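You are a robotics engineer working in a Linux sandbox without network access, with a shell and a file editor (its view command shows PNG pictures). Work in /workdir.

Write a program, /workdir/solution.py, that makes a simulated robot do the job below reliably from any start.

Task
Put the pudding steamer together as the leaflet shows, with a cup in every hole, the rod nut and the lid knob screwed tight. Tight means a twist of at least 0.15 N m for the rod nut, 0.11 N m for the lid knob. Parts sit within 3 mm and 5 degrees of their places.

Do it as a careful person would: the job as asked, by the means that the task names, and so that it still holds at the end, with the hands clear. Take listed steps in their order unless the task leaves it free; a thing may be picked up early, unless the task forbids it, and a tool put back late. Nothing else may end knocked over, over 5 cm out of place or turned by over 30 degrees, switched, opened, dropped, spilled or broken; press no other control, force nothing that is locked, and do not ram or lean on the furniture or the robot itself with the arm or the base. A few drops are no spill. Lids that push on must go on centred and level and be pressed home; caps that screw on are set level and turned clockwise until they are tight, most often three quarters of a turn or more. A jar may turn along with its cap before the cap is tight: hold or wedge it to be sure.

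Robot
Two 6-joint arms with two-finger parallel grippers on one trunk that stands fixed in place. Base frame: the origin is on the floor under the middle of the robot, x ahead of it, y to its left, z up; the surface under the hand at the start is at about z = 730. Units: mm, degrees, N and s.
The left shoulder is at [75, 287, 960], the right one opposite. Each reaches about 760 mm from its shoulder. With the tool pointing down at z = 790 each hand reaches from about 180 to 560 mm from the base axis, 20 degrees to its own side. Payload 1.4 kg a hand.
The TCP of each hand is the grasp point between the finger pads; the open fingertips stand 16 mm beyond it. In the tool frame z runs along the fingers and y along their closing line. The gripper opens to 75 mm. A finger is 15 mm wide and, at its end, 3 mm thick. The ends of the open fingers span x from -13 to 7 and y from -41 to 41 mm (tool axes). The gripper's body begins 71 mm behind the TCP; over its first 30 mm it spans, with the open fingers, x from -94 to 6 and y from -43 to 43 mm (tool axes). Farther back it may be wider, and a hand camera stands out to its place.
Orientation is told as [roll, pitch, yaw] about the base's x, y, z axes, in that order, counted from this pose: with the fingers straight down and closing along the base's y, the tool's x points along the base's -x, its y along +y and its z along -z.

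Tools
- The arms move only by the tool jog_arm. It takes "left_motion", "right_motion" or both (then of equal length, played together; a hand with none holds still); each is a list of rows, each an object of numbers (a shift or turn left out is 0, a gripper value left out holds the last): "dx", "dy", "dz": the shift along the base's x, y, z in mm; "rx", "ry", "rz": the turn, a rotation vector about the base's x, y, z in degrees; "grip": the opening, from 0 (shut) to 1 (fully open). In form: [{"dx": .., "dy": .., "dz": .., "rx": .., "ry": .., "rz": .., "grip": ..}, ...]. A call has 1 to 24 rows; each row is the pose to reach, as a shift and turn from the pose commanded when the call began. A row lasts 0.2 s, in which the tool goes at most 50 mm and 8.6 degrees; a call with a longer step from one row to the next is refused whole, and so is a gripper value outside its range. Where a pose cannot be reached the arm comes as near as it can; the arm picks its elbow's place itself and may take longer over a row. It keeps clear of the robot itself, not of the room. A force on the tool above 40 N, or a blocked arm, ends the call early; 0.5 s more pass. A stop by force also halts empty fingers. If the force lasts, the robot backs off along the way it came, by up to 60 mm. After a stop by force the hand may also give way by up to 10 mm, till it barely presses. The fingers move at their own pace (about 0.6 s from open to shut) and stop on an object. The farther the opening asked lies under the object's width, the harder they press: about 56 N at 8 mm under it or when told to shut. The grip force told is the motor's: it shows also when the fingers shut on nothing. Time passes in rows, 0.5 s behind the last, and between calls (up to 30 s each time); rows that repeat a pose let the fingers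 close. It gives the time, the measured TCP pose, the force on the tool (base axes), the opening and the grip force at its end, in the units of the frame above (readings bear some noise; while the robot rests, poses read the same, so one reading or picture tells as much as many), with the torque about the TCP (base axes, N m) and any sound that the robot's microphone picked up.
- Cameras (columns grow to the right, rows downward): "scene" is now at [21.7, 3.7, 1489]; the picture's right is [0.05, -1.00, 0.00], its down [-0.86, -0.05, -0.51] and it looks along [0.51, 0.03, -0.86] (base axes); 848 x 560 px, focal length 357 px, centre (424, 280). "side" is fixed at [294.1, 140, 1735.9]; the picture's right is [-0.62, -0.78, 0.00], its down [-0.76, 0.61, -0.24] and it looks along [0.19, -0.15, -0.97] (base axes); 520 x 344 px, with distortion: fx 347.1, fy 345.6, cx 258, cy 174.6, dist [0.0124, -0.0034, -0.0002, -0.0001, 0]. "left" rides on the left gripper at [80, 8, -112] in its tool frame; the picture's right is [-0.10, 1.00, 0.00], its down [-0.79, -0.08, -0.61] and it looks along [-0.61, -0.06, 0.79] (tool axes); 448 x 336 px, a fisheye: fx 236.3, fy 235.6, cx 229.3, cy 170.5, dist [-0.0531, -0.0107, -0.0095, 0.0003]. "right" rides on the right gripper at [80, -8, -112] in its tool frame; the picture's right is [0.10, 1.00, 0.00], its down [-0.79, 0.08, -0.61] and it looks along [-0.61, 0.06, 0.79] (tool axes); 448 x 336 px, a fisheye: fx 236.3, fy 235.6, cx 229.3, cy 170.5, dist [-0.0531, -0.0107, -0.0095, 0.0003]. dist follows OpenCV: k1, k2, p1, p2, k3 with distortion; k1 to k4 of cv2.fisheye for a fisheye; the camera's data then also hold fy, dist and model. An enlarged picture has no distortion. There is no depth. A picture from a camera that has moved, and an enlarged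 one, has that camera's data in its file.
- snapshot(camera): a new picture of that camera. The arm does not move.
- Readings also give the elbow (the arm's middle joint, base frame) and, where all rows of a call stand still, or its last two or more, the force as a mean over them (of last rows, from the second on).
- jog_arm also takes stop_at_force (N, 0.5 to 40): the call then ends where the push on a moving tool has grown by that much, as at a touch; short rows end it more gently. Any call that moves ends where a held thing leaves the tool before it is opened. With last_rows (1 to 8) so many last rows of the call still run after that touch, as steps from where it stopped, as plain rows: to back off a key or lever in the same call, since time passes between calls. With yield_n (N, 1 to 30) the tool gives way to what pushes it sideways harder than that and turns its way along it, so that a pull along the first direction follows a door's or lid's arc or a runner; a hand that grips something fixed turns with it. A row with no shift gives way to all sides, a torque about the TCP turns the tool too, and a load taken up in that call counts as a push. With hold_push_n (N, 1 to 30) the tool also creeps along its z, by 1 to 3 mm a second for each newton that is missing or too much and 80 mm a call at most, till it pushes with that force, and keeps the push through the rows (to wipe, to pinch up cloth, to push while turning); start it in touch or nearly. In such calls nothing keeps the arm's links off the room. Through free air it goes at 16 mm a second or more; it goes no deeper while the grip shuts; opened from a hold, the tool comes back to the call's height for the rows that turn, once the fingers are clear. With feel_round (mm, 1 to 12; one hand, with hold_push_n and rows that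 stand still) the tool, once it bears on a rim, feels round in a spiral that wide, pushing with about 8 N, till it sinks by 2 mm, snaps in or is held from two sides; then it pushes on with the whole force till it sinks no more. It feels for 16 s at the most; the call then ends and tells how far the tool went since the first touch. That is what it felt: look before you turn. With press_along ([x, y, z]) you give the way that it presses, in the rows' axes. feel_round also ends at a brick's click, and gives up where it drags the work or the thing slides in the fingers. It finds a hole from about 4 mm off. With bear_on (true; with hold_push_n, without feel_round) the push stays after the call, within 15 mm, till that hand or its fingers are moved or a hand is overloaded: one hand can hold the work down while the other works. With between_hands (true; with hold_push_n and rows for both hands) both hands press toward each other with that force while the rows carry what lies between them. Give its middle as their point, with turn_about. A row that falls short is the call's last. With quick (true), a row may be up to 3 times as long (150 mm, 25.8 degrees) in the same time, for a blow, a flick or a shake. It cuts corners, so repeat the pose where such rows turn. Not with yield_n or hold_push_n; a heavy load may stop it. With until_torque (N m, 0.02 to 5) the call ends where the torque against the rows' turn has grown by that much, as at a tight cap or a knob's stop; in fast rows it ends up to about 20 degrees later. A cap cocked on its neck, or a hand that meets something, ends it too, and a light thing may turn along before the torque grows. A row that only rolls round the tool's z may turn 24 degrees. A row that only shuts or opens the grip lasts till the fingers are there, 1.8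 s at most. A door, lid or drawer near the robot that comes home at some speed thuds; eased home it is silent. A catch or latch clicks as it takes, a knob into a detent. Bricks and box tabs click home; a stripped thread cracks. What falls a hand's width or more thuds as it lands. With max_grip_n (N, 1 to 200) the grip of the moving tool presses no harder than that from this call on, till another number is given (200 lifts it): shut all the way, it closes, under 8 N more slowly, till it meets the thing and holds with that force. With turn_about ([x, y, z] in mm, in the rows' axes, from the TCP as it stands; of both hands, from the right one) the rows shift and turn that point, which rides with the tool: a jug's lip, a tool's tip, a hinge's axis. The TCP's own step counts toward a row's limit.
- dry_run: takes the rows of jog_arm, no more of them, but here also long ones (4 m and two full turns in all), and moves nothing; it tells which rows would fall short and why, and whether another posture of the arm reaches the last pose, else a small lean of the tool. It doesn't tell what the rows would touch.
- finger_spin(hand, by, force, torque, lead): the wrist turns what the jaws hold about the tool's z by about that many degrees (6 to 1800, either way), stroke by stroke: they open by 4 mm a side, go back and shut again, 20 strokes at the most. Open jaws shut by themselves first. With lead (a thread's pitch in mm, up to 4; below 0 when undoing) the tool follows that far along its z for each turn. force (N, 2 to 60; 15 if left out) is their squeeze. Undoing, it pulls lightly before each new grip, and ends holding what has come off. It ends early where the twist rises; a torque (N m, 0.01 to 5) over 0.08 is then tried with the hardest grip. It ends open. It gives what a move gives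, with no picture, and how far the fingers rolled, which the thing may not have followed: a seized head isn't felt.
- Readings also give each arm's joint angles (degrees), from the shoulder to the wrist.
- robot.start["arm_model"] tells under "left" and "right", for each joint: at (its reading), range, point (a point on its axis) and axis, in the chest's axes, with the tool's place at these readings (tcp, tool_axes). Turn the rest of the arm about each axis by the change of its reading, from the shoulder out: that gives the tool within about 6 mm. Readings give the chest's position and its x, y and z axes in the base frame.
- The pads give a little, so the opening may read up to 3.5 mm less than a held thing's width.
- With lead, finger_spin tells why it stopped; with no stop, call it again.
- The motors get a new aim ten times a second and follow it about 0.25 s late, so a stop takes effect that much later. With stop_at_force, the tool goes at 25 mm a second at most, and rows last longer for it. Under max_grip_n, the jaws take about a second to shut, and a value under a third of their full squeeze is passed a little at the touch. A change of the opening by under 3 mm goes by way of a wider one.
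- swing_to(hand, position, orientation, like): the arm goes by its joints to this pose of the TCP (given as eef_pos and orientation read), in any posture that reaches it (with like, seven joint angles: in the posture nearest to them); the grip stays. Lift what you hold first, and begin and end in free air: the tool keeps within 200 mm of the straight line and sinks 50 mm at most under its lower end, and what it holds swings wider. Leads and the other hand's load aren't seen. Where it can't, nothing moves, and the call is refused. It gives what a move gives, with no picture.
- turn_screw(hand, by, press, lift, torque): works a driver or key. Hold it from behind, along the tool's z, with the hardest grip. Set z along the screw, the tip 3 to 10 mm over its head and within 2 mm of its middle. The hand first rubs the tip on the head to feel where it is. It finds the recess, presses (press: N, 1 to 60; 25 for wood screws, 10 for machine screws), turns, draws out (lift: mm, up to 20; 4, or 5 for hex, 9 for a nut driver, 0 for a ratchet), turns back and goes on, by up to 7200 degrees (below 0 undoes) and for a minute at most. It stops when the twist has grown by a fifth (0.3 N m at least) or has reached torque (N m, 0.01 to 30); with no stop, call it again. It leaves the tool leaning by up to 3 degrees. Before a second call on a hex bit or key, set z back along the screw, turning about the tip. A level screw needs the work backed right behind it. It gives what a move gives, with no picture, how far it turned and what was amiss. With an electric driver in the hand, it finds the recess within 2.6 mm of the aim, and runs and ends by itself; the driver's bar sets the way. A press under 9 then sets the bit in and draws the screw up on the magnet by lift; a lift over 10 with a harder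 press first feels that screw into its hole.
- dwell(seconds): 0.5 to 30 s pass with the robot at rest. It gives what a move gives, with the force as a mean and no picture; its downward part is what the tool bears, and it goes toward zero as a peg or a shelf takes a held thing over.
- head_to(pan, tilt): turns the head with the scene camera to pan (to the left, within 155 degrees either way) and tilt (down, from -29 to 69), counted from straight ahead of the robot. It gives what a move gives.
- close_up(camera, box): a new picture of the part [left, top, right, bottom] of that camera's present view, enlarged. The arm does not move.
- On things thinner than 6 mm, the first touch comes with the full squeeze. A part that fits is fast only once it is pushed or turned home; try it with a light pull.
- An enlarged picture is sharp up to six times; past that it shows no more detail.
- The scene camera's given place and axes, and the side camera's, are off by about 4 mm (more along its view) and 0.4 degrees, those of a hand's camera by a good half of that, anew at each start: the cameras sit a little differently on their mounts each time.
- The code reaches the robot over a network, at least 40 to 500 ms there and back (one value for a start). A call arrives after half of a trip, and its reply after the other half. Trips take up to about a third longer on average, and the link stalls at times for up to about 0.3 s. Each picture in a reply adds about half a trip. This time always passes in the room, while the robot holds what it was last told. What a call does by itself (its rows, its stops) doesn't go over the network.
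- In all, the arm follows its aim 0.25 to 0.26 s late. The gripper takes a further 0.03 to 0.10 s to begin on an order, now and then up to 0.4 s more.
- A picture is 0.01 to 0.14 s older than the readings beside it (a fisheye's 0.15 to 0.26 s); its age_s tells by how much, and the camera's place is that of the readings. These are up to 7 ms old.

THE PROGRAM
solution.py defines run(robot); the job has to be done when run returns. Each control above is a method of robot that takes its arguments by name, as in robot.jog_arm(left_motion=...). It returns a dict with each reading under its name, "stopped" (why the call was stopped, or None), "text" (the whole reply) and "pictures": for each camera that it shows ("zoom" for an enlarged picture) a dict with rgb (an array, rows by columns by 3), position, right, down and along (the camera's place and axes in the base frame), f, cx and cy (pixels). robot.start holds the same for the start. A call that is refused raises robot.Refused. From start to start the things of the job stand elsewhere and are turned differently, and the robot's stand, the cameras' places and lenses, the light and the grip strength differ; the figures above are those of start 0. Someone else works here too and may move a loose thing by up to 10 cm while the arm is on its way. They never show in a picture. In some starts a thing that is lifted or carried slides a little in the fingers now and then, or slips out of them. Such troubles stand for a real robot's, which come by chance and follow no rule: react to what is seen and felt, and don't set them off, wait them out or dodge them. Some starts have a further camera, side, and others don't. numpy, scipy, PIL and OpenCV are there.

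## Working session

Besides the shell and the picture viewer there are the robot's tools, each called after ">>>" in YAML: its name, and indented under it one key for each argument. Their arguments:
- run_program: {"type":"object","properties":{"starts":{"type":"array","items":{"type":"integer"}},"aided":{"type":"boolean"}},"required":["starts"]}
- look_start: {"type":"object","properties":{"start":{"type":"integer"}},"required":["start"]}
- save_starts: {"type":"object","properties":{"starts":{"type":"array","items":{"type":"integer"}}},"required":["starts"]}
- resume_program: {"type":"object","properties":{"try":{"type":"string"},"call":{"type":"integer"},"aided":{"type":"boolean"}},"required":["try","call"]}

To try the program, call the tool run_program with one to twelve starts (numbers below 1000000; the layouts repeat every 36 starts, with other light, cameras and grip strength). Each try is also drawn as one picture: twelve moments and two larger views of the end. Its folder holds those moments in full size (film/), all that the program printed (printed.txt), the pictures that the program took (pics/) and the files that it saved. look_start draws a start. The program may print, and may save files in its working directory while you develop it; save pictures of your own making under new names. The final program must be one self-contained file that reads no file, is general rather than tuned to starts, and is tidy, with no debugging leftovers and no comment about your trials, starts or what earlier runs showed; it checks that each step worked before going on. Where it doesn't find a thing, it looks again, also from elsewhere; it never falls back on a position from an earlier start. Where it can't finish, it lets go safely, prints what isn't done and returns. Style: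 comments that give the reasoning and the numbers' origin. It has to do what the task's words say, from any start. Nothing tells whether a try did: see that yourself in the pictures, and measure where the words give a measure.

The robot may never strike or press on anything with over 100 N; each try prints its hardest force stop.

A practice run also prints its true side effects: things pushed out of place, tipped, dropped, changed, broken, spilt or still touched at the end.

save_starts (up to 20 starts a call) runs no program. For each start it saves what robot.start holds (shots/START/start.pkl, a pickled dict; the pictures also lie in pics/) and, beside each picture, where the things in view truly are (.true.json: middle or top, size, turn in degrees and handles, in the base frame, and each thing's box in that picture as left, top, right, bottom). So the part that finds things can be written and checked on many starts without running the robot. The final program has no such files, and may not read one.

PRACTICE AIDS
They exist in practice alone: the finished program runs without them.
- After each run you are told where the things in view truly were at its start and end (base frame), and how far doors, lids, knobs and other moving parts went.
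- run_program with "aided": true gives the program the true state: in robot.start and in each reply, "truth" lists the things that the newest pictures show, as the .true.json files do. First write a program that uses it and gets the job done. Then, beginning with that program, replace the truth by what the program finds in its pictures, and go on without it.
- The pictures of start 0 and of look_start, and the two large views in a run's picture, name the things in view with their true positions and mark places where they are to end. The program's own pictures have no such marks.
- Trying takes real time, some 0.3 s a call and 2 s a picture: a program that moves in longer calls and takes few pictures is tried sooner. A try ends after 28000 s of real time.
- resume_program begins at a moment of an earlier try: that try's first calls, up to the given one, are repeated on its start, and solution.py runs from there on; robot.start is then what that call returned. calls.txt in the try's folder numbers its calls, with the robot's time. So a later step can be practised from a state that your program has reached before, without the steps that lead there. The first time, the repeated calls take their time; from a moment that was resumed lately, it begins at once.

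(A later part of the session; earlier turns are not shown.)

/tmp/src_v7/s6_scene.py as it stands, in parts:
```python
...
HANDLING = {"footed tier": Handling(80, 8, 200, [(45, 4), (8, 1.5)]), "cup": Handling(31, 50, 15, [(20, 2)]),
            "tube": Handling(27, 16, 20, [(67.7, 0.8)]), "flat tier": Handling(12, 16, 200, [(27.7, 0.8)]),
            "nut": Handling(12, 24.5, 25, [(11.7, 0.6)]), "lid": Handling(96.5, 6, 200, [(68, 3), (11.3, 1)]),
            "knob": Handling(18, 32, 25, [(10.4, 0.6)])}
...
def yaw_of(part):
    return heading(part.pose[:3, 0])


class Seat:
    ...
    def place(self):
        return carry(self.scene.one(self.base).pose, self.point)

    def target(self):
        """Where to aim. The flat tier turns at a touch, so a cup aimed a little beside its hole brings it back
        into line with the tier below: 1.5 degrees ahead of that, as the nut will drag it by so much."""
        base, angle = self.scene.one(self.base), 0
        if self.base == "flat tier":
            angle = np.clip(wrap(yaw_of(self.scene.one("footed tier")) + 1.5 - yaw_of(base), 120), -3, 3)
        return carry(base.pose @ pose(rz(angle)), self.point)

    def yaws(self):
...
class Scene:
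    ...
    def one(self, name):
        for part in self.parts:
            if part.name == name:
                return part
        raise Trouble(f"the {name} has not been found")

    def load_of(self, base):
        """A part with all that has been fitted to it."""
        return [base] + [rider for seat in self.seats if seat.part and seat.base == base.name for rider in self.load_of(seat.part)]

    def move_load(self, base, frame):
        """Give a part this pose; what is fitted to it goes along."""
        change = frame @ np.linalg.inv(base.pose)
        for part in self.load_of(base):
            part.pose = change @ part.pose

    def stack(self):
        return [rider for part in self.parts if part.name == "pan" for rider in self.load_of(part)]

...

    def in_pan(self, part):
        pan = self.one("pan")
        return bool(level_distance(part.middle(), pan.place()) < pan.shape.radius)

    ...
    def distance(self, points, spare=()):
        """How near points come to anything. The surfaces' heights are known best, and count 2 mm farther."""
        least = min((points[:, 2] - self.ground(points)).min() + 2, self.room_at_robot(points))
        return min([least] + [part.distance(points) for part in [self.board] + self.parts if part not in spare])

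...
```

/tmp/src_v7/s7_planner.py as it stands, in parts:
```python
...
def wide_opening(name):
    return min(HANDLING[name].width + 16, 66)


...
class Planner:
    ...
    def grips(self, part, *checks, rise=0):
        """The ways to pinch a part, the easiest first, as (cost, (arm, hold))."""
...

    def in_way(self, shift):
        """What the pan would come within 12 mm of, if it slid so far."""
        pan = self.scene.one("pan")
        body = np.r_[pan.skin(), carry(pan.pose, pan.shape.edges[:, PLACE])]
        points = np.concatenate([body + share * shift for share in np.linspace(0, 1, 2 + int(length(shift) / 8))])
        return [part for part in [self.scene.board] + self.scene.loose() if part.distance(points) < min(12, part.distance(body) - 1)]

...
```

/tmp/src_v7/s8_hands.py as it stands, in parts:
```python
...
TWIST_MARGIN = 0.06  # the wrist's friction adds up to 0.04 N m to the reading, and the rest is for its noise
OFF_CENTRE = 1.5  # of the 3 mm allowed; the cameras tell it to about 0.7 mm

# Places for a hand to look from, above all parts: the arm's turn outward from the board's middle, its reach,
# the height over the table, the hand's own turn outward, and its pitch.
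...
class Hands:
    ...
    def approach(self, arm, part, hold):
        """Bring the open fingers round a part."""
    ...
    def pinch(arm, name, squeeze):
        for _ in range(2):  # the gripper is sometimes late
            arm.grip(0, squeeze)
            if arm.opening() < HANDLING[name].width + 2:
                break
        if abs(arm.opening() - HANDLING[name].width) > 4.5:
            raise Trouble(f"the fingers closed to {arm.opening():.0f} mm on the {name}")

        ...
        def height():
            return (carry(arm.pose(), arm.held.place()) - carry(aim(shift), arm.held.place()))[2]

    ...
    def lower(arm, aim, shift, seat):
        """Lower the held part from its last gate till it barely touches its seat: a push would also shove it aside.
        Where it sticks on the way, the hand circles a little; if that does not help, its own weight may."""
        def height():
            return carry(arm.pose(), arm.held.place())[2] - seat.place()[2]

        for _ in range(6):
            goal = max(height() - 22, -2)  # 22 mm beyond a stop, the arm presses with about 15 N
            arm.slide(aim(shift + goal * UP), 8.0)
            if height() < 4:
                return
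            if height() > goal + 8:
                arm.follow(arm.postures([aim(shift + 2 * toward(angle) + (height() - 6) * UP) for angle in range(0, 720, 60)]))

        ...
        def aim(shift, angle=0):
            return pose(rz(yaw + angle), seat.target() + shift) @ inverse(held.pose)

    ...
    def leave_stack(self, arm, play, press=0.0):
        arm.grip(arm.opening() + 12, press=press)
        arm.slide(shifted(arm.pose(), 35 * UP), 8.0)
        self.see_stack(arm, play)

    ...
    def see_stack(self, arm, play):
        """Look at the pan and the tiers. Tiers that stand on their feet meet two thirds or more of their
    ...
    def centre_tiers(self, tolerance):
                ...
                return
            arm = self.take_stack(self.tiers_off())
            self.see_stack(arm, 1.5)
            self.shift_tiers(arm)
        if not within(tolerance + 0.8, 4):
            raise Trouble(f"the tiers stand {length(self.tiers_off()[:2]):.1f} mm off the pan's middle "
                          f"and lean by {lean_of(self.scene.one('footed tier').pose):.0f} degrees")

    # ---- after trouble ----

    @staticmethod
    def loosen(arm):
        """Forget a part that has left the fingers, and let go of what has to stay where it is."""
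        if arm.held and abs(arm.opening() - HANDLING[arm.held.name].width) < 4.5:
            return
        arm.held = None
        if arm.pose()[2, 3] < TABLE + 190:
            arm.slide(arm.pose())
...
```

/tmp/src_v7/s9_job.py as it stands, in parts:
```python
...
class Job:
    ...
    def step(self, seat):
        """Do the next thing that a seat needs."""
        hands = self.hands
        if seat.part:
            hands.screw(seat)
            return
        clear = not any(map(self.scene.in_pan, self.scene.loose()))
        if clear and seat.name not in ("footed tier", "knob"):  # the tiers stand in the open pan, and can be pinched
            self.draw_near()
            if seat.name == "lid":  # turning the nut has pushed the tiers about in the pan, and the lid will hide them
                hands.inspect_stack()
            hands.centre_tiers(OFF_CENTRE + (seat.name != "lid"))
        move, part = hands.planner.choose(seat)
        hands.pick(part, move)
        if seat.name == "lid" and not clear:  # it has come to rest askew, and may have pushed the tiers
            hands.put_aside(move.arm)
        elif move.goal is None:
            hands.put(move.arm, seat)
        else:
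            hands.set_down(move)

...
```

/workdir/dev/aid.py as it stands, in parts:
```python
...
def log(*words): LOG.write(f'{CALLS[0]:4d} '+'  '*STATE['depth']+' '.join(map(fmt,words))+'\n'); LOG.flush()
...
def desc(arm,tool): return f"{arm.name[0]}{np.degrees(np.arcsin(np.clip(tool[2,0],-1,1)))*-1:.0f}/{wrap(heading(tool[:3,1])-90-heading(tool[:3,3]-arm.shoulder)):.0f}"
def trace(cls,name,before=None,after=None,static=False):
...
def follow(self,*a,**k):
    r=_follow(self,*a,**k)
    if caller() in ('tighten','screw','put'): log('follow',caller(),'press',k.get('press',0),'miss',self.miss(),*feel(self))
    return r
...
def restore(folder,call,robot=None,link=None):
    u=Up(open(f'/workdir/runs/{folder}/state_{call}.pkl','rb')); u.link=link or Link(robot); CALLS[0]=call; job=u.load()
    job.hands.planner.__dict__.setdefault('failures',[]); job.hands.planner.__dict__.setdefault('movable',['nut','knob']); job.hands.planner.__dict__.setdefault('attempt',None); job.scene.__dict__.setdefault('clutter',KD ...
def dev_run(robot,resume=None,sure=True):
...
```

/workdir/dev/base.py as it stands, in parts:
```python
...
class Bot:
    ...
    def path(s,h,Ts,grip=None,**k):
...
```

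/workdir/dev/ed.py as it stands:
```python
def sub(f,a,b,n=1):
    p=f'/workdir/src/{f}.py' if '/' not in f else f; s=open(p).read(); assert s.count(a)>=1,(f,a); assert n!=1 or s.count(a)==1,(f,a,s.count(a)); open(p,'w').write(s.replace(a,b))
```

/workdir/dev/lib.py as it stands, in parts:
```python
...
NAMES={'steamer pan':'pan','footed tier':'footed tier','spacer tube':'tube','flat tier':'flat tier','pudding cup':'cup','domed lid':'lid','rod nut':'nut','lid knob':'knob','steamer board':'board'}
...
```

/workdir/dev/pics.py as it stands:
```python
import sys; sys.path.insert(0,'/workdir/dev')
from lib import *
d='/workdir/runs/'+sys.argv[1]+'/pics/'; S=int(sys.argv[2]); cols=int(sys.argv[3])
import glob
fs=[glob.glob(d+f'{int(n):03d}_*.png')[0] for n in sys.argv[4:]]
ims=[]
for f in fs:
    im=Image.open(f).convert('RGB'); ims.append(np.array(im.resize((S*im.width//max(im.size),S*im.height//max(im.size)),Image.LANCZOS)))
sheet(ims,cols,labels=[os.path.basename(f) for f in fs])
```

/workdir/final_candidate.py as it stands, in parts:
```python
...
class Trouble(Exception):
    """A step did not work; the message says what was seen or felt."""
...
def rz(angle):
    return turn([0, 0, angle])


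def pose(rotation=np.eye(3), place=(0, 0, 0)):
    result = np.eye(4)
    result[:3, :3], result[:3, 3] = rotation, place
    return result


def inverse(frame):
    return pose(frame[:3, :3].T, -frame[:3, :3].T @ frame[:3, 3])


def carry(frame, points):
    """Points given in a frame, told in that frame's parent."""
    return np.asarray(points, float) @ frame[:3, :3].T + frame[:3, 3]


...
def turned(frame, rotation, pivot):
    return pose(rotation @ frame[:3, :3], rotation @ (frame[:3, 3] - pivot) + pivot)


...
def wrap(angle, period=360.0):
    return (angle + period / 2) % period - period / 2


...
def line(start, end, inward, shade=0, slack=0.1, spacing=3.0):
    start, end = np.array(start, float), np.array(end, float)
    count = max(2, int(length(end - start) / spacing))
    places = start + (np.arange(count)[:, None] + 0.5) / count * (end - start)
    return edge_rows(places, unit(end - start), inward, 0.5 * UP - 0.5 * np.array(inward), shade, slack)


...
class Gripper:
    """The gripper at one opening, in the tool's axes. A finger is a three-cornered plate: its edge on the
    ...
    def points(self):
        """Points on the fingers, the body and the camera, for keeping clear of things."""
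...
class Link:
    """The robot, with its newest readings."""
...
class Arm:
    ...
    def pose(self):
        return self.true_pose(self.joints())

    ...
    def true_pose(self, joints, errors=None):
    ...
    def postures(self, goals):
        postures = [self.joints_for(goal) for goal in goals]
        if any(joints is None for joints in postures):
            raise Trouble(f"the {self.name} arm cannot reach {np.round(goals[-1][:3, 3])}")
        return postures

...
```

View /tmp/m.png

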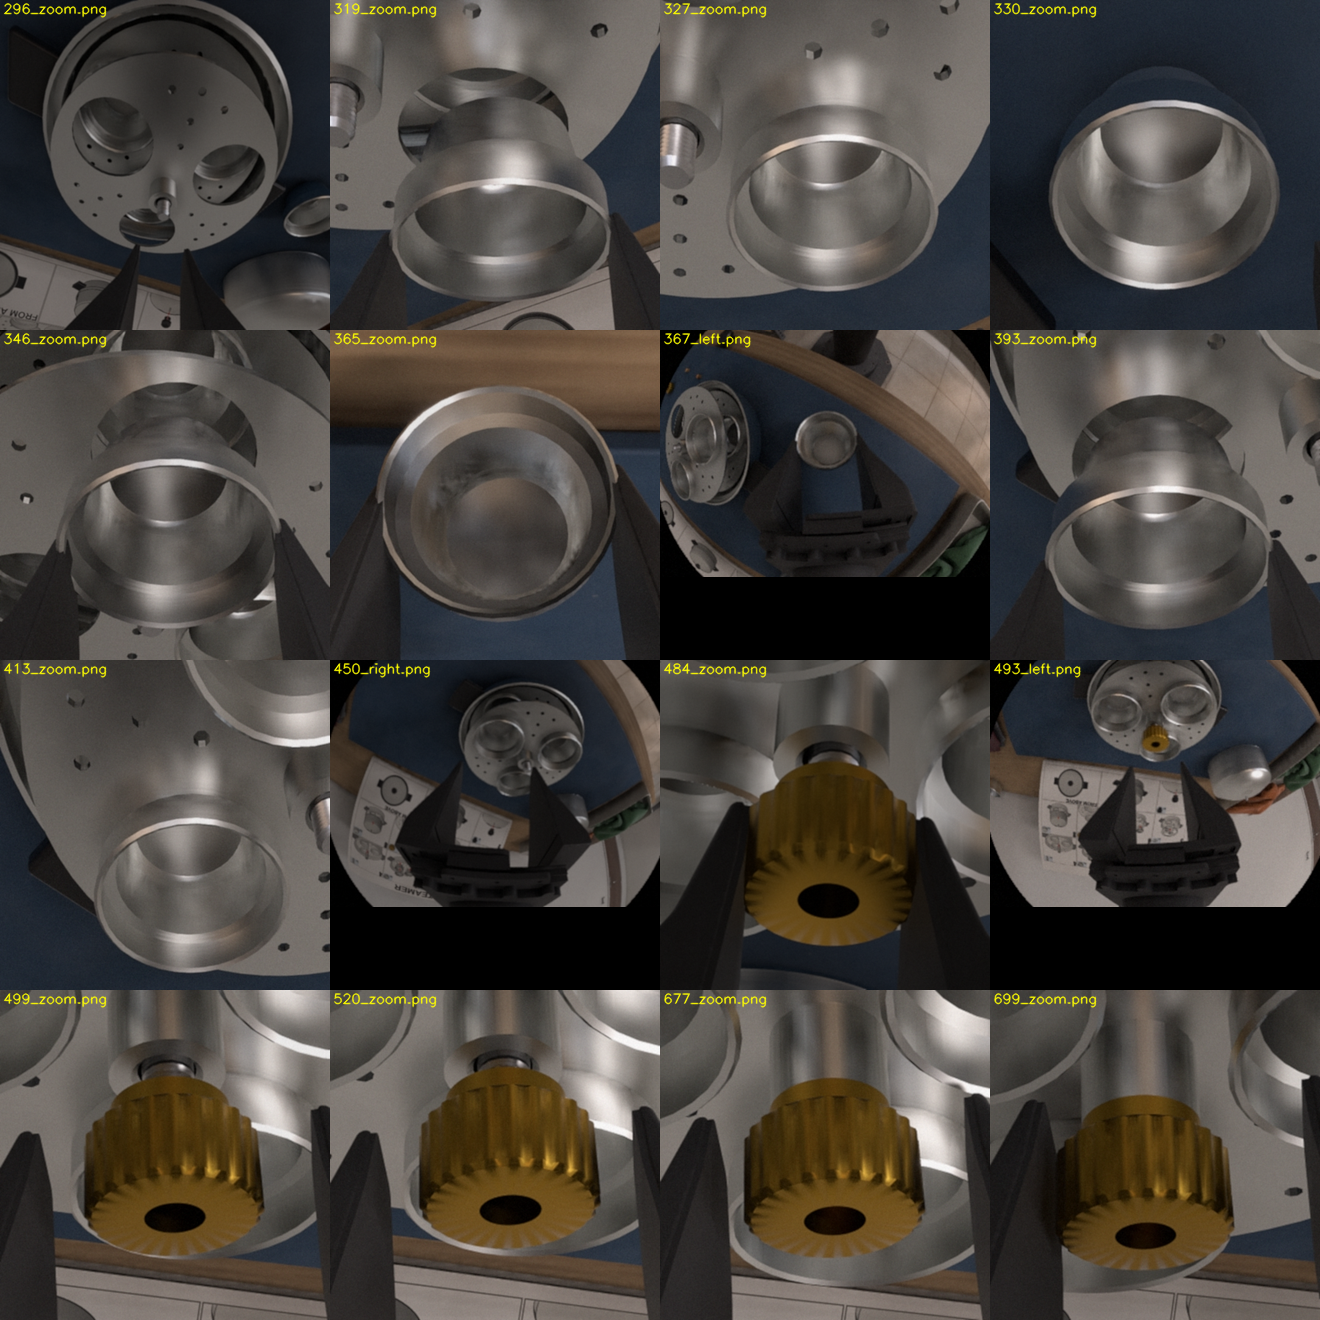

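```bash
cd /workdir; sed -n '372,412p' runs/046_start22/calls.txt | awk '{printf "%s:%s:%s ", $1,$2,substr($4,1,4)}'; echo; cd dev; rm -f /tmp/m.png; python3 pics.py 046_start22 448 3 352 385 389 392 412 488; ls ../runs/046_start22/pics | grep -E '^(389|392|412)'; ls ../runs/046_start22/film
```

```text
372:545.0:jog_ 373:545.1:snap 374:545.3:clos 375:546.7:jog_ 376:548.0:jog_ 377:552.6:jog_ 378:552.7:snap 379:553.0:clos 380:553.2:clos 381:553.4:clos 382:553.6:clos 383:553.9:clos 384:554.1:clos 385:561.3:jog_ 386:561.4:snap 387:561.6:clos 388:563.6:jog_ 389:565.5:jog_ 390:566.7:jog_ 391:566.8:snap 392:567.0:clos 393:569.8:jog_ 394:571.9:jog_ 395:572.0:snap 396:572.2:clos 397:575.6:jog_ 398:577.4:jog_ 399:577.5:snap 400:577.7:clos 401:579.9:jog_ 402:580.1:snap 403:580.2:clos 404:582.4:jog_ 405:583.9:jog_ 406:585.1:jog_ 407:586.5:jog_ 408:588.6:jog_ 409:588.7:snap 410:588.9:clos 411:593.5:jog_ 412:593.6:snap 
389_left.json
389_left.png
392_left.json
392_left.png
412_left.json
412_left.png
00_0s.png
01_65s.png
02_100s.png
03_172s.png
04_246s.png
05_389s.png
06_547s.png
07_768s.png
08_900s.png
09_1108s.png
10_1299s.png
11_1448s.png
```

View /tmp/m.png

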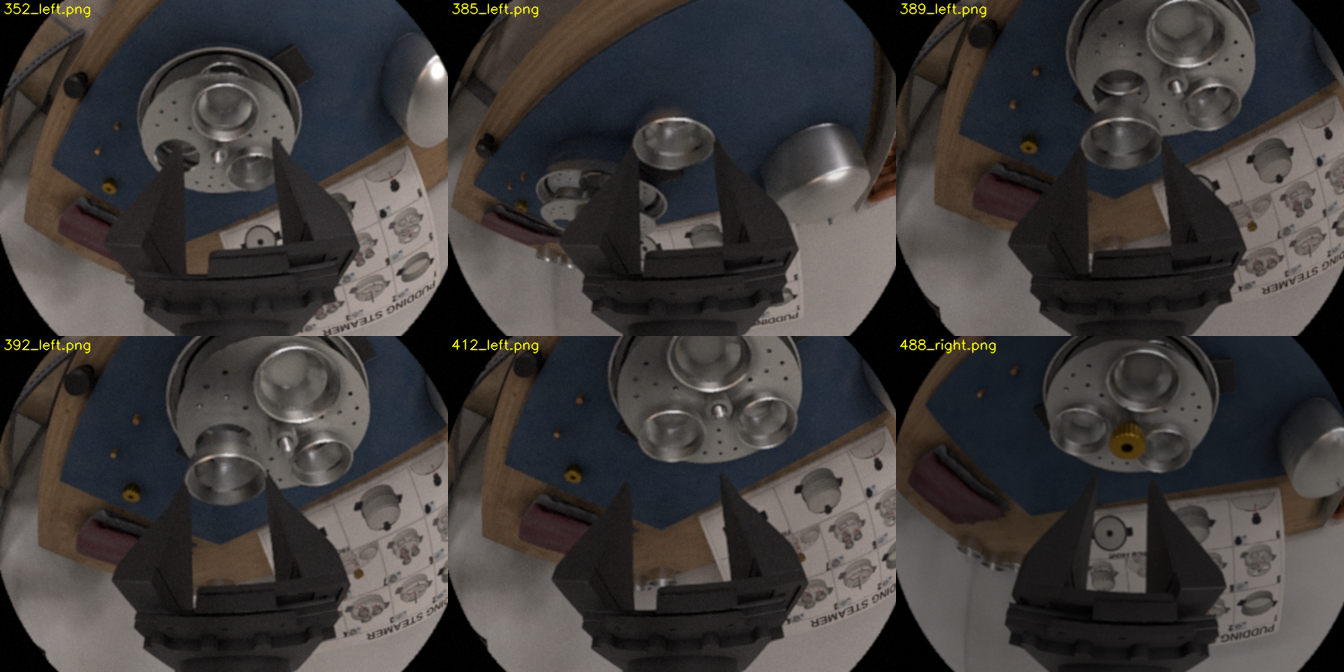

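```bash
cd /workdir; sed -n '346,376p' runs/046_start22/calls.txt | awk '{printf "%s:%s:%s ", $1,$2,substr($4,1,4)}'; echo; cat runs/046_start22/pics/392_left.json; echo; cat runs/046_start22/pics/412_left.json; echo; cat dev/gates2.py; grep -c . runs/045_start42/log.txt; grep -h 'slide= lower' runs/04[15]_start*/log.txt | wc -l;  grep -h -B1 -A3 'slide= lower' runs/045_start42/log.txt | sed -n 30,60p | cut -c1-170
```

```text
346:501.2:jog_ 347:501.4:snap 348:501.6:clos 349:507.2:jog_ 350:509.1:jog_ 351:509.2:snap 352:509.4:clos 353:511.8:jog_ 354:511.9:snap 355:512.1:clos 356:514.1:jog_ 357:515.7:jog_ 358:517.2:jog_ 359:518.9:jog_ 360:522.2:jog_ 361:523.2:jog_ 362:526.4:jog_ 363:527.5:jog_ 364:530.7:jog_ 365:531.8:jog_ 366:535.0:jog_ 367:536.0:jog_ 368:539.3:jog_ 369:540.3:jog_ 370:541.6:jog_ 371:543.0:jog_ 372:545.0:jog_ 373:545.1:snap 374:545.3:clos 375:546.7:jog_ 376:548.0:jog_ 
{"position": [381.3, 48.2, 938.4], "right": [0.7109, 0.7026, -0.0326], "down": [0.4118, -0.3782, 0.8291], "along": [0.5702, -0.6028, -0.5583], "f": 236.3, "cx": 229.3, "cy": 170.5, "fy": 235.6, "dist": [-0.0531, -0.0107, -0.0095, 0.0003], "model": "fisheye", "age_s": 0.21}
{"position": [388.8, 44.6, 957.7], "right": [0.7023, 0.7116, -0.0195], "down": [0.3967, -0.3685, 0.8408], "along": [0.5911, -0.5982, -0.541], "f": 236.3, "cx": 229.3, "cy": 170.5, "fy": 235.6, "dist": [-0.0531, -0.0107, -0.0095, 0.0003], "model": "fisheye", "age_s": 0.192}
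import sys,re,glob
rows=[]
for f in sorted(sum([glob.glob(f'/workdir/runs/{p}*/log.txt') for p in sys.argv[1:]],[])):
    name=None
    for l in open(f):
        m=re.match(r'\s*\d+ put (nut|knob|tube|flat tier|lid) \[([-\d.]+) ([-\d.]+)',l)
        if m: name=m[1]; pitch=None; seq=[]; continue
        if not name: continue
        m=re.search(r'travel= ([lr])(-?\d+)/',l)
        if m and pitch is None: pitch=int(m[2])
        if 'land= pass_gate' in l: seq.append([])
        m=re.search(r'slide= pass_gate \[(\S+) (\S+) (\S+)\] miss \[(\S+) (\S+) (\S+)',l)
        if m and seq: seq[-1].append((float(m[3])+float(m[6])))
        m=re.search(r'pass_gate= \[(\S+) (\S+)',l)
        if m and (name in('nut','knob') or len(seq)>2): rows.append((name,pitch,f.split('/')[-2],' '.join('%.1f'%(min(s)-min(seq[0])) for s in seq if s),'shift %.1f'%((float(m[1])**2+float(m[2])**2)**.5),m[1],m[2]))
        if 'put=' in l or 'TROUBLE' in l: name=None
for r in sorted(rows): print(*r)
812
100
 188   slide= let_go [504.6 -46.9 847.4] miss [-0.0 -0.2 0.0 0.0 0.2 -0.1] F [0.6 0.1 -0.3] Tz 0.00 w 24.40
 190   * 0190_054_locate cam [0.1 -0.4 -0.3 -0.0 0.1 -0.1] boar:40:1.00 pan:146:0.75 lid:49:0.96 flat:198:0.83 cup:114:0.64 cup:104:0.51 cup:95:0.60 foot:213:0.88 cup:145
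--
 212   pass_gate= [0.0 0.0 0.0]
 213   slide= lower [507.9 -46.7 830.4] miss [1.4 -0.5 1.7 0.1 0.1 -0.0] F [-0.4 -0.6 1.6] Tz -0.02 w 15.80
 214   grip= 24 F [0.3 0.4 -0.2] Tz -0.01 w 23.70
 215   slide= let_go [509.2 -46.4 871.1] miss [2.0 0.3 -2.4 0.2 -0.1 -0.0] F [0.3 -0.1 -0.1] Tz -0.02 w 23.70
 217   * 0217_062_locate cam [-0.0 0.2 -0.3 -0.0 -0.1 -0.0] boar:60:0.98 pan:205:0.85 lid:195:0.87 nut:84:0.88 cup:121:0.69 cup:112:0.59 cup:71:0.56 foot:169:0.82 cup:50:
--
 254   pass_gate= [0.0 0.0 0.0]
 255   slide= lower [546.0 -52.3 831.9] miss [-0.1 -0.9 1.6 -0.2 -0.2 -0.0] F [0.4 -0.9 0.6] Tz 0.02 w 49.60
 256   grip= 58 F [-0.8 0.1 -0.8] Tz 0.02 w 57.40
 257   slide= let_go [546.3 -53.6 874.0] miss [0.2 -0.0 -3.2 0.4 0.5 0.0] F [0.3 -0.1 -1.0] Tz 0.03 w 57.40
 259   * 0259_075_locate cam [-0.4 -0.3 -0.2 0.0 -0.1 0.0] boar:51:0.98 pan:24:0.62 foot:60:0.82 cup:17:0.82 cup:15:0.73 tube:13:0.85 flat:311:0.80 cup:158:0.74
--
 282   pass_gate= [0.0 0.0 0.0]
 283   slide= lower [493.6 -7.9 831.7] miss [-0.6 0.6 1.6 0.2 -0.0 -0.0] F [-0.7 0.3 0.8] Tz 0.03 w 47.50
 284   grip= 58 F [-0.1 0.8 0.7] Tz 0.01 w 58.30
 285   slide= let_go [493.3 -8.1 874.1] miss [0.2 -0.0 0.0 0.1 0.1 -0.0] F [-0.5 0.0 -0.3] Tz -0.02 w 58.30
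 287   * 0287_085_locate cam [0.3 0.4 -0.1 0.0 0.0 0.1] boar:54:0.98 pan:117:0.64 foot:113:0.81 cup:95:0.79 cup:11:0.91 flat:315:0.79 lid:48:0.90 nut:31:0.87 knob:82:0.67
--
 312   pass_gate= [0.0 0.0 0.0]
 313   slide= lower [474.0 -84.5 831.2] miss [-1.4 -0.9 2.5 -0.1 0.1 0.0] F [-0.2 0.2 0.4] Tz -0.01 w 47.40
 314   grip= 58 F [-0.8 -0.4 -0.2] Tz -0.02 w 58.30
 315   slide= let_go [472.5 -85.6 873.9] miss [-0.9 -2.1 -0.7 -0.2 0.4 -0.1] F [-0.3 0.8 -1.2] Tz -0.06 w 58.30
 317   * 0317_095_locate cam [-0.1 -0.1 -0.5 -0.0 -0.0 0.0] boar:46:0.89 pan:113:0.61 foot:106:0.74 cup:133:0.61 flat:251:0.79 lid:84:0.80 nut:32:0.97 cup:110:0.68 cup:11
--
 624   pass_gate= [0.0 0.0 0.0]
 625   slide= lower [505.5 -48.9 879.3] miss [-0.4 -0.1 2.3 0.0 -0.1 -0.1] F [-0.2 1.1 -1.1] Tz 0.04 w 4.50
 626   grip= 14 F [0.4 0.0 -0.8] Tz 0.00 w 14.50
 627   slide= let_go [506.4 -49.8 922.6] miss [2.7 -3.2 5.5 -0.6 -0.9 -0.3] F [-1.9 1.4 -0.9] Tz 0.01 w 14.50
```

```bash
cd /workdir/dev; cat ed.py; cat > /tmp/e.py <<'EOF'
import sys; sys.path.insert(0,'/workdir/dev')
from ed import sub
sub('s6_scene.py','''        """Where to aim. The flat tier turns at a touch, so a cup aimed a little beside its hole brings it back
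        into line with the tier below: 1.5 degrees ahead of that, as the nut will drag it by so much."""
        base, angle = self.scene.one(self.base), 0
        if self.base == "flat tier":
            angle = np.clip(wrap(yaw_of(self.scene.one("footed tier")) + 1.5 - yaw_of(base), 120), -3, 3)
        return carry(base.pose @ pose(rz(angle)), self.point)
''','''        """Where to aim. The flat tier turns at a touch, so a cup aimed a little beside its hole brings it back into line."""
        angle = np.clip(self.scene.out_of_line(), -3, 3) if self.base == "flat tier" else 0
        return carry(self.scene.one(self.base).pose @ pose(rz(angle)), self.point)
''')
sub('s6_scene.py','''    def in_pan(self, part):''','''    def out_of_line(self):
        """The turn that brings the flat tier's holes over those below, and 1.5 degrees more: the nut will drag it back by so much."""
        return wrap(yaw_of(self.one("footed tier")) + 1.5 - yaw_of(self.one("flat tier")), 120)

    def in_pan(self, part):''')
sub('s7_planner.py','''    def in_way(self, shift):''','''    def crank(self, angle):
        """The cup, the arm and the hold with which to turn the flat tier so far."""
        tier = self.scene.one("flat tier")

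        def options(cup):
            def strain(option):
                tool = turned(cup.pose, rz(angle), tier.place()) @ inverse(option[1])
                return self.strain(option[0], tool, wide_opening("cup"), 40, spare=self.scene.stack())

            return ((cost, cup, *option) for cost, option in self.grips(cup, strain))

        for _, *choice in heapq.merge(*map(options, self.scene.load_of(tier)[1:]), key=lambda entry: entry[0]):
            return choice
        raise Trouble("no arm can turn the flat tier")

    def in_way(self, shift):''')
sub('s8_hands.py','''            if height() < 4:
                return
            if height() > goal + 8:
                arm.follow(''','''            stuck = height() > goal + 8
            if height() < 4 or (stuck and seat.name == "cup"):  # a cup's taper guides it, and circling would turn its tier
                return
            if stuck:
                arm.follow(''')
sub('s8_hands.py','''    # ---- after trouble ----
''','''    def line_up_tiers(self):
        """Turn the flat tier till its cups are over those below. It turns freely on the rod, and a cup serves as its crank."""
        tier, out_of_line = self.scene.one("flat tier"), self.scene.out_of_line
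        for _ in range(4):
            if abs(out_of_line()) < OUT_OF_LINE:
                return
            cup, arm, hold = self.planner.crank(out_of_line())
            self.approach(arm, cup, hold)
            self.pinch(arm, "cup", HANDLING["cup"].squeeze)
            for _ in range(5):
                self.see_stack(arm, 2)
                start, angle = arm.true_pose(arm.target), out_of_line()
                if abs(angle) < OUT_OF_LINE / 2:
                    break
                arm.follow(arm.postures([turned(start, rz(share * angle), tier.place()) for share in (0.25, 0.5, 0.75, 1)]), 5.0)
                self.scene.move_load(tier, turned(tier.pose, rz(angle), tier.place()))
            self.leave_stack(arm, 2)
        if abs(out_of_line()) > OUT_OF_LINE + 1:
            raise Trouble(f"the flat tier is {abs(out_of_line()):.0f} degrees out of line with the footed tier")

    # ---- after trouble ----
''')
sub('s8_hands.py','''OFF_CENTRE = 1.5  # of the 3 mm allowed; the cameras tell it to about 0.7 mm
''','''OFF_CENTRE = 1.5  # of the 3 mm allowed; the cameras tell it to about 0.7 mm
OUT_OF_LINE = 2.5  # of the 5 degrees allowed; the cameras tell it to about 1 degree
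''')
sub('s9_job.py','''            hands.centre_tiers(OFF_CENTRE + (seat.name != "lid"))
''','''            hands.centre_tiers(OFF_CENTRE + (seat.name != "lid"))
            if seat.name == "nut":  # it will lock the tiers to each other
                hands.line_up_tiers()
''')
EOF
python3 /tmp/e.py; cd ..; python3 dev/build.py
cat >> dev/aid.py <<'EOF'
trace(Hands,'line_up_tiers',lambda H:(H.scene.out_of_line(),true_line()),lambda r,H:(H.scene.out_of_line(),true_line()))
trace(Planner,'crank',None,lambda r,P,angle:(angle,r[0].place()-P.scene.one('flat tier').place(),desc(r[1],r[0].pose@inverse(r[2]))))
def true_line():
    T={NAMES.get(t['name']):t for t in STATE['truth'] or []}
    return 'true %.0f'%wrap(T['footed tier']['yaw']+1.5-T['flat tier']['yaw'],120) if 'footed tier' in T and 'flat tier' in T else ''
_see=Hands.see_stack
def see(self,*a):
    _see(self,*a)
    if self.scene.seats[5].part and not self.scene.seats[9].part: log('   line',self.scene.out_of_line(),true_line())
Hands.see_stack=see
def test_line(angle):
    """once: crank the flat tier out of line first"""
    f=Hands.line_up_tiers; o=Scene.out_of_line
    def g(self):
        Hands.line_up_tiers=f; log('FORCED',angle,'before',o(self.scene),true_line()); Scene.out_of_line=lambda s:wrap(o(s)+angle,120)
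        try: f(self)
        finally: Scene.out_of_line=o
        f(self)
    Hands.line_up_tiers=g
EOF
cd dev; cat > /tmp/t.py <<'EOF'
import sys,glob,re,os; sys.path.insert(0,'/workdir/dev'); os.chdir('/tmp')
from aid import *
class R: pass
for d in ['045_start113','045_start44','045_start47','045_start42','041_start75']:
    c=int([l for l in open(f'/workdir/runs/{d}/log.txt') if 'seat 9 nut' in l][0].split()[0])
    link=Link.__new__(Link); job=restore(d,c,link=link)
    for a in (-50,-15,4,15,50):
        t=time.time()
        try:
            cup,arm,hold=job.hands.planner.crank(a); tool=cup.pose@inverse(hold)
            print(d,a,desc(arm,tool),cup.place()-job.scene.one('pan').place(),'room %.1f'%job.scene.distance(carry(tool,Gripper(66).points()),[cup]),'%.1fs'%(time.time()-t),'line %.1f'%job.scene.out_of_line())
        except Trouble as e: print(d,a,e)
EOF
python3 /tmp/t.py
```

```text
def sub(f,a,b,n=1):
    p=f'/workdir/src/{f}.py' if '/' not in f else f; s=open(p).read(); assert s.count(a)>=1,(f,a); assert n!=1 or s.count(a)==1,(f,a,s.count(a)); open(p,'w').write(s.replace(a,b))
unused arg edges_from frame
unused arg edges_from eye
undefined set()
2251 lines; longest 149Traceback (most recent call last):
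  File "/tmp/e.py", line 3, in <module>
    sub('s6_scene.py','''        """Where to aim. The flat tier turns at a touch, so a cup aimed a little beside its hole brings it back
    ~~~^^^^^^^^^^^^^^^^^^^^^^^^^^^^^^^^^^^^^^^^^^^^^^^^^^^^^^^^^^^^^^^^^^^^^^^^^^^^^^^^^^^^^^^^^^^^^^^^^^^^^^^^^^^^^^^^^^^^^^^^^^^^^^^^^
            into line with the tier below: 1.5 degrees ahead of that, as the nut will drag it by so much."""
            ^^^^^^^^^^^^^^^^^^^^^^^^^^^^^^^^^^^^^^^^^^^^^^^^^^^^^^^^^^^^^^^^^^^^^^^^^^^^^^^^^^^^^^^^^^^^^^^^
    ...<6 lines>...
            return carry(self.scene.one(self.base).pose @ pose(rz(angle)), self.point)
            ^^^^^^^^^^^^^^^^^^^^^^^^^^^^^^^^^^^^^^^^^^^^^^^^^^^^^^^^^^^^^^^^^^^^^^^^^^
    ''')
    ^^^^
  File "/workdir/dev/ed.py", line 2, in sub
    p=f'/workdir/src/{f}.py' if '/' not in f else f; s=open(p).read(); assert s.count(a)>=1,(f,a); assert n!=1 or s.count(a)==1,(f,a,s.count(a)); open(p,'w').write(s.replace(a,b))
                                                       ~~~~^^^
FileNotFoundError: [Errno 2] No such file or directory: '/workdir/src/s6_scene.py.py'
Traceback (most recent call last):
  File "/tmp/t.py", line 2, in <module>
    from aid import *
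  File "/workdir/dev/aid.py", line 136, in <module>
    trace(Hands,'line_up_tiers',lambda H:(H.scene.out_of_line(),true_line()),lambda r,H:(H.scene.out_of_line(),true_line()))
    ~~~~~^^^^^^^^^^^^^^^^^^^^^^^^^^^^^^^^^^^^^^^^^^^^^^^^^^^^^^^^^^^^^^^^^^^^^^^^^^^^^^^^^^^^^^^^^^^^^^^^^^^^^^^^^^^^^^^^^^^
  File "/workdir/dev/aid.py", line 54, in trace
    f=getattr(cls,name)
AttributeError: type object 'Hands' has no attribute 'line_up_tiers'
```

```bash
cd /workdir/dev; sed -i -E "s/sub\('(s[0-9]_[a-z]+)\.py'/sub('\1'/" /tmp/e.py; python3 /tmp/e.py; cd ..; python3 dev/build.py; cd dev; python3 /tmp/t.py
```

```text
unused arg edges_from frame
unused arg edges_from eye
undefined set()
2291 lines; longest 149
045_start113 -50 r10/-0 [-14.93 -38.36  50.5 ] room 4.0 1.0s line 0.6
045_start113 -15 r10/-0 [-14.93 -38.36  50.5 ] room 4.0 0.8s line 0.6
045_start113 4 r10/-0 [-14.93 -38.36  50.5 ] room 4.0 0.6s line 0.6
045_start113 15 r10/-0 [-14.93 -38.36  50.5 ] room 4.0 0.6s line 0.6
045_start113 50 l15/0 [-26.73  31.67  50.5 ] room 6.0 0.9s line 0.6
045_start44 -50 l15/0 [-28.26  28.62  50.63] room 6.0 0.7s line 1.1
045_start44 -15 l10/0 [-28.26  28.62  50.63] room 4.0 0.6s line 1.1
045_start44 4 l10/0 [-28.26  28.62  50.63] room 4.0 0.6s line 1.1
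045_start44 15 l10/0 [-28.26  28.62  50.63] room 4.0 0.7s line 1.1
045_start44 50 l10/0 [-28.26  28.62  50.63] room 4.0 0.7s line 1.1
045_start47 -50 r10/0 [-27.24 -30.61  50.52] room 4.0 0.8s line 0.7
045_start47 -15 r10/0 [-27.24 -30.61  50.52] room 4.0 0.6s line 0.7
045_start47 4 r10/0 [-27.24 -30.61  50.52] room 4.0 0.9s line 0.7
045_start47 15 r15/0 [-27.24 -30.61  50.52] room 6.0 0.7s line 0.7
045_start47 50 r20/0 [-27.24 -30.61  50.52] room 6.0 0.9s line 0.7
045_start42 -50 r10/0 [-26.45 -31.65  50.5 ] room 4.0 0.7s line 1.9
045_start42 -15 r10/0 [-26.45 -31.65  50.5 ] room 4.0 0.6s line 1.9
045_start42 4 r10/0 [-26.45 -31.65  50.5 ] room 4.0 0.6s line 1.9
045_start42 15 r10/0 [-26.45 -31.65  50.5 ] room 4.0 0.6s line 1.9
045_start42 50 r10/30 [-26.45 -31.65  50.5 ] room 4.0 0.8s line 1.9
041_start75 -50 r10/0 [-30.22 -30.26  50.5 ] room 4.0 0.8s line 0.0
041_start75 -15 r10/0 [-30.22 -30.26  50.5 ] room 4.0 0.7s line 0.0
041_start75 4 r10/0 [-30.22 -30.26  50.5 ] room 4.0 0.7s line 0.0
041_start75 15 r10/0 [-30.22 -30.26  50.5 ] room 4.0 0.7s line 0.0
041_start75 50 r10/0 [-30.22 -30.26  50.5 ] room 4.0 0.7s line 0.0
```

```bash
cd /workdir; cat > solution.py <<'EOF'
import sys; sys.path.insert(0,'/workdir/dev')
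from aid import *
def run(robot):
    test_line([-25,-12,-6,8,15,30][int(abs(robot.start['left_eef_pos'][0])*10)%6])
    dev_run(robot)
EOF
```

```text
(no output)
```

>>> run_program:
  starts: [22,56,57,59]
  aided: true

```text
start 22: the program ran to its end; ended at 2652 s after 1138 calls; force stops 0; side effects: none; picture: runs/047_start22/film.png
truly, at the start (base frame, mm): steamer pan middle [590.0, 30.0, 765.0], turned -90.0 degrees; footed tier middle [423.0, 40.0, 788.0], turned -90.0 degrees; spacer tube middle [485.0, -128.0, 762.0], turned 66.0 degrees; flat tier middle [590.0, -192.0, 750.0], turned -90.0 degrees; pudding cup middle [382.0, 313.0, 758.0], turned 90.0 degrees; pudding cup middle [382.0, 232.0, 758.0], turned 90.0 degrees; pudding cup middle [322.0, 148.0, 752.0], turned 94.0 degrees; pudding cup middle [463.0, 313.0, 758.0], turned 90.0 degrees; pudding cup middle [463.0, 232.0, 758.0], turned 90.0 degrees; pudding cup middle [463.0, 151.0, 758.0], turned 90.0 degrees; domed lid middle [595.0, 252.0, 791.0], turned 90.0 degrees; rod nut middle [456.0, -221.0, 751.0], turned -102.0 degrees; lid knob middle [325.0, -100.0, 744.0], turned 85.0 degrees; steamer board middle [515.0, 30.0, 741.0], turned -90.0 degrees
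truly, at the end (base frame, mm): steamer pan middle [477.0, 1.0, 765.0], turned -90.0 degrees; footed tier middle [475.0, 3.0, 791.0], turned -89.0 degrees; spacer tube middle [475.0, 4.0, 790.0], turned 96.0 degrees; flat tier middle [475.0, 3.0, 818.0], turned -87.0 degrees; pudding cup middle [454.0, 38.0, 766.0], turned 38.0 degrees; pudding cup middle [456.0, -33.0, 766.0], turned 14.0 degrees; pudding cup middle [518.0, 5.0, 809.0], turned 96.0 degrees; pudding cup middle [517.0, 4.0, 766.0], turned 61.0 degrees; pudding cup middle [455.0, 38.0, 809.0], turned 54.0 degrees; pudding cup middle [458.0, -33.0, 809.0], turned 61.0 degrees; domed lid middle [478.0, 1.0, 832.0], turned 96.0 degrees; rod nut middle [475.0, 3.0, 836.0], turned -67.0 degrees; lid knob middle [325.0, -100.0, 744.0], turned 85.0 degrees; green t-shirt middle [486.0, 490.0, 760.0], its own corners (two of the hem, then the upper outer ends) [[507.0, 535.0, 736.0], [473.0, 483.0, 761.0], [575.0, 579.0, 736.0], [403.0, 520.0, 735.0]], the middle of its top edge [583.0, 410.0, 737.0], 20% lying open; folded maroon t-shirt middle [535.0, -423.0, 761.0], turned -89.0 degrees; folded grey t-shirt middle [543.0, -418.0, 740.0], turned -91.0 degrees
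Setback: the right arm cannot reach [ 591. -188.  883.].
Setback: the left arm stopped: stopped in row 9 (left hand): the held thing left the tool; the commanded pose is now the measured one.
Setback: the lid is not where it was expected: 11% of its edges are seen.
Setback: the lid sits 6 mm off its seat and leans by 3 degrees.
Setback: no arm can bring the cup to its seat.
Setback: no arm can bring the cup to its seat.
Setback: a cup has not been found.
Setback: a cup has not been found.
Setback: a cup has not been found.
Setback: a cup has not been found.
Setback: a cup has not been found.
Setback: a cup has not been found.
Setback: a cup has not been found.
Setback: a cup has not been found.
Not done: cup, lid, knob.

start 56: the program ran to its end; ended at 1407 s after 909 calls; force stops 0; side effects: none; picture: runs/047_start56/film.png
truly, at the start (base frame, mm): steamer pan middle [540.0, -120.0, 765.0], turned -90.0 degrees; footed tier middle [373.0, -110.0, 788.0], turned -90.0 degrees; spacer tube middle [265.0, -235.0, 737.0], turned 86.0 degrees; flat tier middle [512.0, -338.0, 750.0], turned -117.0 degrees; pudding cup middle [332.0, 163.0, 758.0], turned 90.0 degrees; pudding cup middle [315.0, 87.0, 758.0], turned -26.0 degrees; pudding cup middle [332.0, 1.0, 758.0], turned 90.0 degrees; pudding cup middle [406.0, 172.0, 758.0], turned 117.0 degrees; pudding cup middle [413.0, 82.0, 758.0], turned 90.0 degrees; pudding cup middle [413.0, 1.0, 758.0], turned 90.0 degrees; domed lid middle [576.0, 116.0, 791.0], turned 76.0 degrees; rod nut middle [388.0, -303.0, 751.0], turned 43.0 degrees; lid knob middle [351.0, -361.0, 756.0], turned -170.0 degrees; steamer board middle [465.0, -120.0, 741.0], turned -90.0 degrees; folded maroon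 t-shirt middle [485.0, -573.0, 761.0], turned -89.0 degrees; green t-shirt middle [436.0, 340.0, 760.0], its own corners (two of the hem, then the upper outer ends) [[457.0, 385.0, 736.0], [423.0, 333.0, 761.0], [525.0, 429.0, 736.0], [353.0, 370.0, 735.0]], the middle of its top edge [533.0, 260.0, 737.0], 20% lying open
truly, at the end (base frame, mm): steamer pan middle [496.0, -82.0, 765.0], turned -92.0 degrees; footed tier middle [495.0, -84.0, 791.0], turned 150.0 degrees; spacer tube middle [495.0, -83.0, 790.0], turned -8.0 degrees; flat tier middle [495.0, -83.0, 818.0], turned 149.0 degrees; pudding cup middle [475.0, -49.0, 809.0], turned -62.0 degrees; pudding cup middle [474.0, -48.0, 766.0], turned -157.0 degrees; pudding cup middle [475.0, -120.0, 766.0], turned -54.0 degrees; pudding cup middle [474.0, -117.0, 809.0], turned -30.0 degrees; pudding cup middle [535.0, -84.0, 809.0], turned -19.0 degrees; pudding cup middle [537.0, -84.0, 766.0], turned -42.0 degrees; domed lid middle [495.0, -82.0, 825.0], turned 29.0 degrees; rod nut middle [495.0, -84.0, 836.0], turned -32.0 degrees; lid knob middle [495.0, -82.0, 878.0], turned -125.0 degrees; green t-shirt middle [436.0, 340.0, 760.0], its own corners (two of the hem, then the upper outer ends) [[457.0, 385.0, 736.0], [423.0, 333.0, 761.0], [525.0, 429.0, 736.0], [353.0, 370.0, 735.0]], the middle of its top edge [533.0, 260.0, 737.0], 20% lying open; folded maroon t-shirt middle [485.0, -573.0, 761.0], turned -89.0 degrees; folded grey t-shirt middle [493.0, -568.0, 740.0], turned -91.0 degrees
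Setback: the pan is not where it was expected.
The steamer is put together.

start 57: the program ran to its end; ended at 1407 s after 899 calls; force stops 0; side effects: none; picture: runs/047_start57/film.png
truly, at the start (base frame, mm): steamer pan middle [590.0, 30.0, 765.0], turned -90.0 degrees; footed tier middle [423.0, 40.0, 788.0], turned -90.0 degrees; spacer tube middle [488.0, -265.0, 762.0], turned 144.0 degrees; flat tier middle [590.0, -192.0, 750.0], turned -90.0 degrees; pudding cup middle [353.0, 308.0, 758.0], turned -39.0 degrees; pudding cup middle [382.0, 232.0, 758.0], turned 90.0 degrees; pudding cup middle [351.0, 159.0, 758.0], turned -19.0 degrees; pudding cup middle [467.0, 330.0, 758.0], turned 171.0 degrees; pudding cup middle [463.0, 232.0, 758.0], turned 90.0 degrees; pudding cup middle [463.0, 151.0, 758.0], turned 90.0 degrees; domed lid middle [594.0, 260.0, 791.0], turned 174.0 degrees; rod nut middle [366.0, -68.0, 751.0], turned 153.0 degrees; lid knob middle [432.0, -259.0, 756.0], turned 126.0 degrees; steamer board middle [515.0, 30.0, 741.0], turned -90.0 degrees; folded maroon t-shirt middle [535.0, -423.0, 761.0], turned -89.0 degrees; green t-shirt middle [486.0, 490.0, 760.0], its own corners (two of the hem, then the upper outer ends) [[507.0, 535.0, 736.0], [473.0, 483.0, 761.0], [575.0, 579.0, 736.0], [403.0, 520.0, 735.0]], the middle of its top edge [583.0, 410.0, 737.0], 20% lying open
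truly, at the end (base frame, mm): steamer pan middle [498.0, 10.0, 765.0], turned -92.0 degrees; footed tier middle [500.0, 9.0, 791.0], turned -150.0 degrees; spacer tube middle [499.0, 9.0, 790.0], turned 104.0 degrees; flat tier middle [500.0, 9.0, 818.0], turned -151.0 degrees; pudding cup middle [521.0, 44.0, 766.0], turned -144.0 degrees; pudding cup middle [520.0, -27.0, 766.0], turned 17.0 degrees; pudding cup middle [459.0, 9.0, 766.0], turned -99.0 degrees; pudding cup middle [521.0, 43.0, 809.0], turned 60.0 degrees; pudding cup middle [520.0, -28.0, 809.0], turned -3.0 degrees; pudding cup middle [459.0, 9.0, 809.0], turned -14.0 degrees; domed lid middle [497.0, 10.0, 825.0], turned 112.0 degrees; rod nut middle [500.0, 9.0, 836.0], turned 99.0 degrees; lid knob middle [497.0, 10.0, 878.0], turned 169.0 degrees; green t-shirt middle [486.0, 490.0, 760.0], its own corners (two of the hem, then the upper outer ends) [[507.0, 535.0, 736.0], [473.0, 483.0, 761.0], [575.0, 579.0, 736.0], [403.0, 520.0, 735.0]], the middle of its top edge [583.0, 410.0, 737.0], 20% lying open; folded maroon t-shirt middle [535.0, -423.0, 761.0], turned -89.0 degrees; folded grey t-shirt middle [543.0, -418.0, 740.0], turned -91.0 degrees
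The steamer is put together.

start 59: the program ran to its end; ended at 1406 s after 884 calls; force stops 0; side effects: none; picture: runs/047_start59/film.png
truly, at the start (base frame, mm): steamer pan middle [590.0, -70.0, 765.0], turned -90.0 degrees; footed tier middle [423.0, -60.0, 788.0], turned -90.0 degrees; spacer tube middle [465.0, -280.0, 762.0], turned -173.0 degrees; flat tier middle [619.0, -275.0, 750.0], turned -179.0 degrees; pudding cup middle [326.0, 213.0, 751.0], turned -120.0 degrees; pudding cup middle [323.0, 123.0, 751.0], turned 56.0 degrees; pudding cup middle [382.0, 51.0, 758.0], turned 90.0 degrees; pudding cup middle [463.0, 213.0, 758.0], turned 90.0 degrees; pudding cup middle [463.0, 132.0, 758.0], turned 90.0 degrees; pudding cup middle [463.0, 51.0, 758.0], turned 90.0 degrees; domed lid middle [595.0, 152.0, 791.0], turned 90.0 degrees; rod nut middle [485.0, -334.0, 751.0], turned -42.0 degrees; lid knob middle [328.0, -383.0, 744.0], turned 171.0 degrees; green t-shirt middle [486.0, 390.0, 760.0], its own corners (two of the hem, then the upper outer ends) [[507.0, 435.0, 736.0], [472.0, 383.0, 761.0], [575.0, 479.0, 736.0], [403.0, 420.0, 735.0]], the middle of its top edge [583.0, 310.0, 737.0], 20% lying open; steamer board middle [515.0, -70.0, 741.0], turned -90.0 degrees; wash tray middle [612.0, 390.0, 755.0], turned -90.0 degrees
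truly, at the end (base frame, mm): steamer pan middle [459.0, -100.0, 765.0], turned -92.0 degrees; footed tier middle [459.0, -101.0, 791.0], turned 29.0 degrees; spacer tube middle [460.0, -101.0, 790.0], turned -21.0 degrees; flat tier middle [459.0, -100.0, 818.0], turned 30.0 degrees; pudding cup middle [500.0, -100.0, 766.0], turned -30.0 degrees; pudding cup middle [438.0, -65.0, 809.0], turned 4.0 degrees; pudding cup middle [439.0, -65.0, 766.0], turned -169.0 degrees; pudding cup middle [438.0, -136.0, 766.0], turned -165.0 degrees; pudding cup middle [499.0, -100.0, 809.0], turned -171.0 degrees; pudding cup middle [438.0, -135.0, 809.0], turned -135.0 degrees; domed lid middle [458.0, -99.0, 825.0], turned 31.0 degrees; rod nut middle [459.0, -101.0, 836.0], turned 138.0 degrees; lid knob middle [458.0, -99.0, 878.0], turned -144.0 degrees; green t-shirt middle [486.0, 390.0, 760.0], its own corners (two of the hem, then the upper outer ends) [[507.0, 435.0, 736.0], [472.0, 383.0, 761.0], [575.0, 479.0, 736.0], [403.0, 420.0, 735.0]], the middle of its top edge [583.0, 310.0, 737.0], 20% lying open; folded maroon t-shirt middle [535.0, -523.0, 761.0], turned -89.0 degrees; folded grey t-shirt middle [544.0, -518.0, 740.0], turned -91.0 degrees
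Setback: the flat tier has left the fingers.
Setback: the right arm stopped: stopped in row 1 (right hand): the held thing left the tool; the commanded pose is now the measured one.
The steamer is put together.
```

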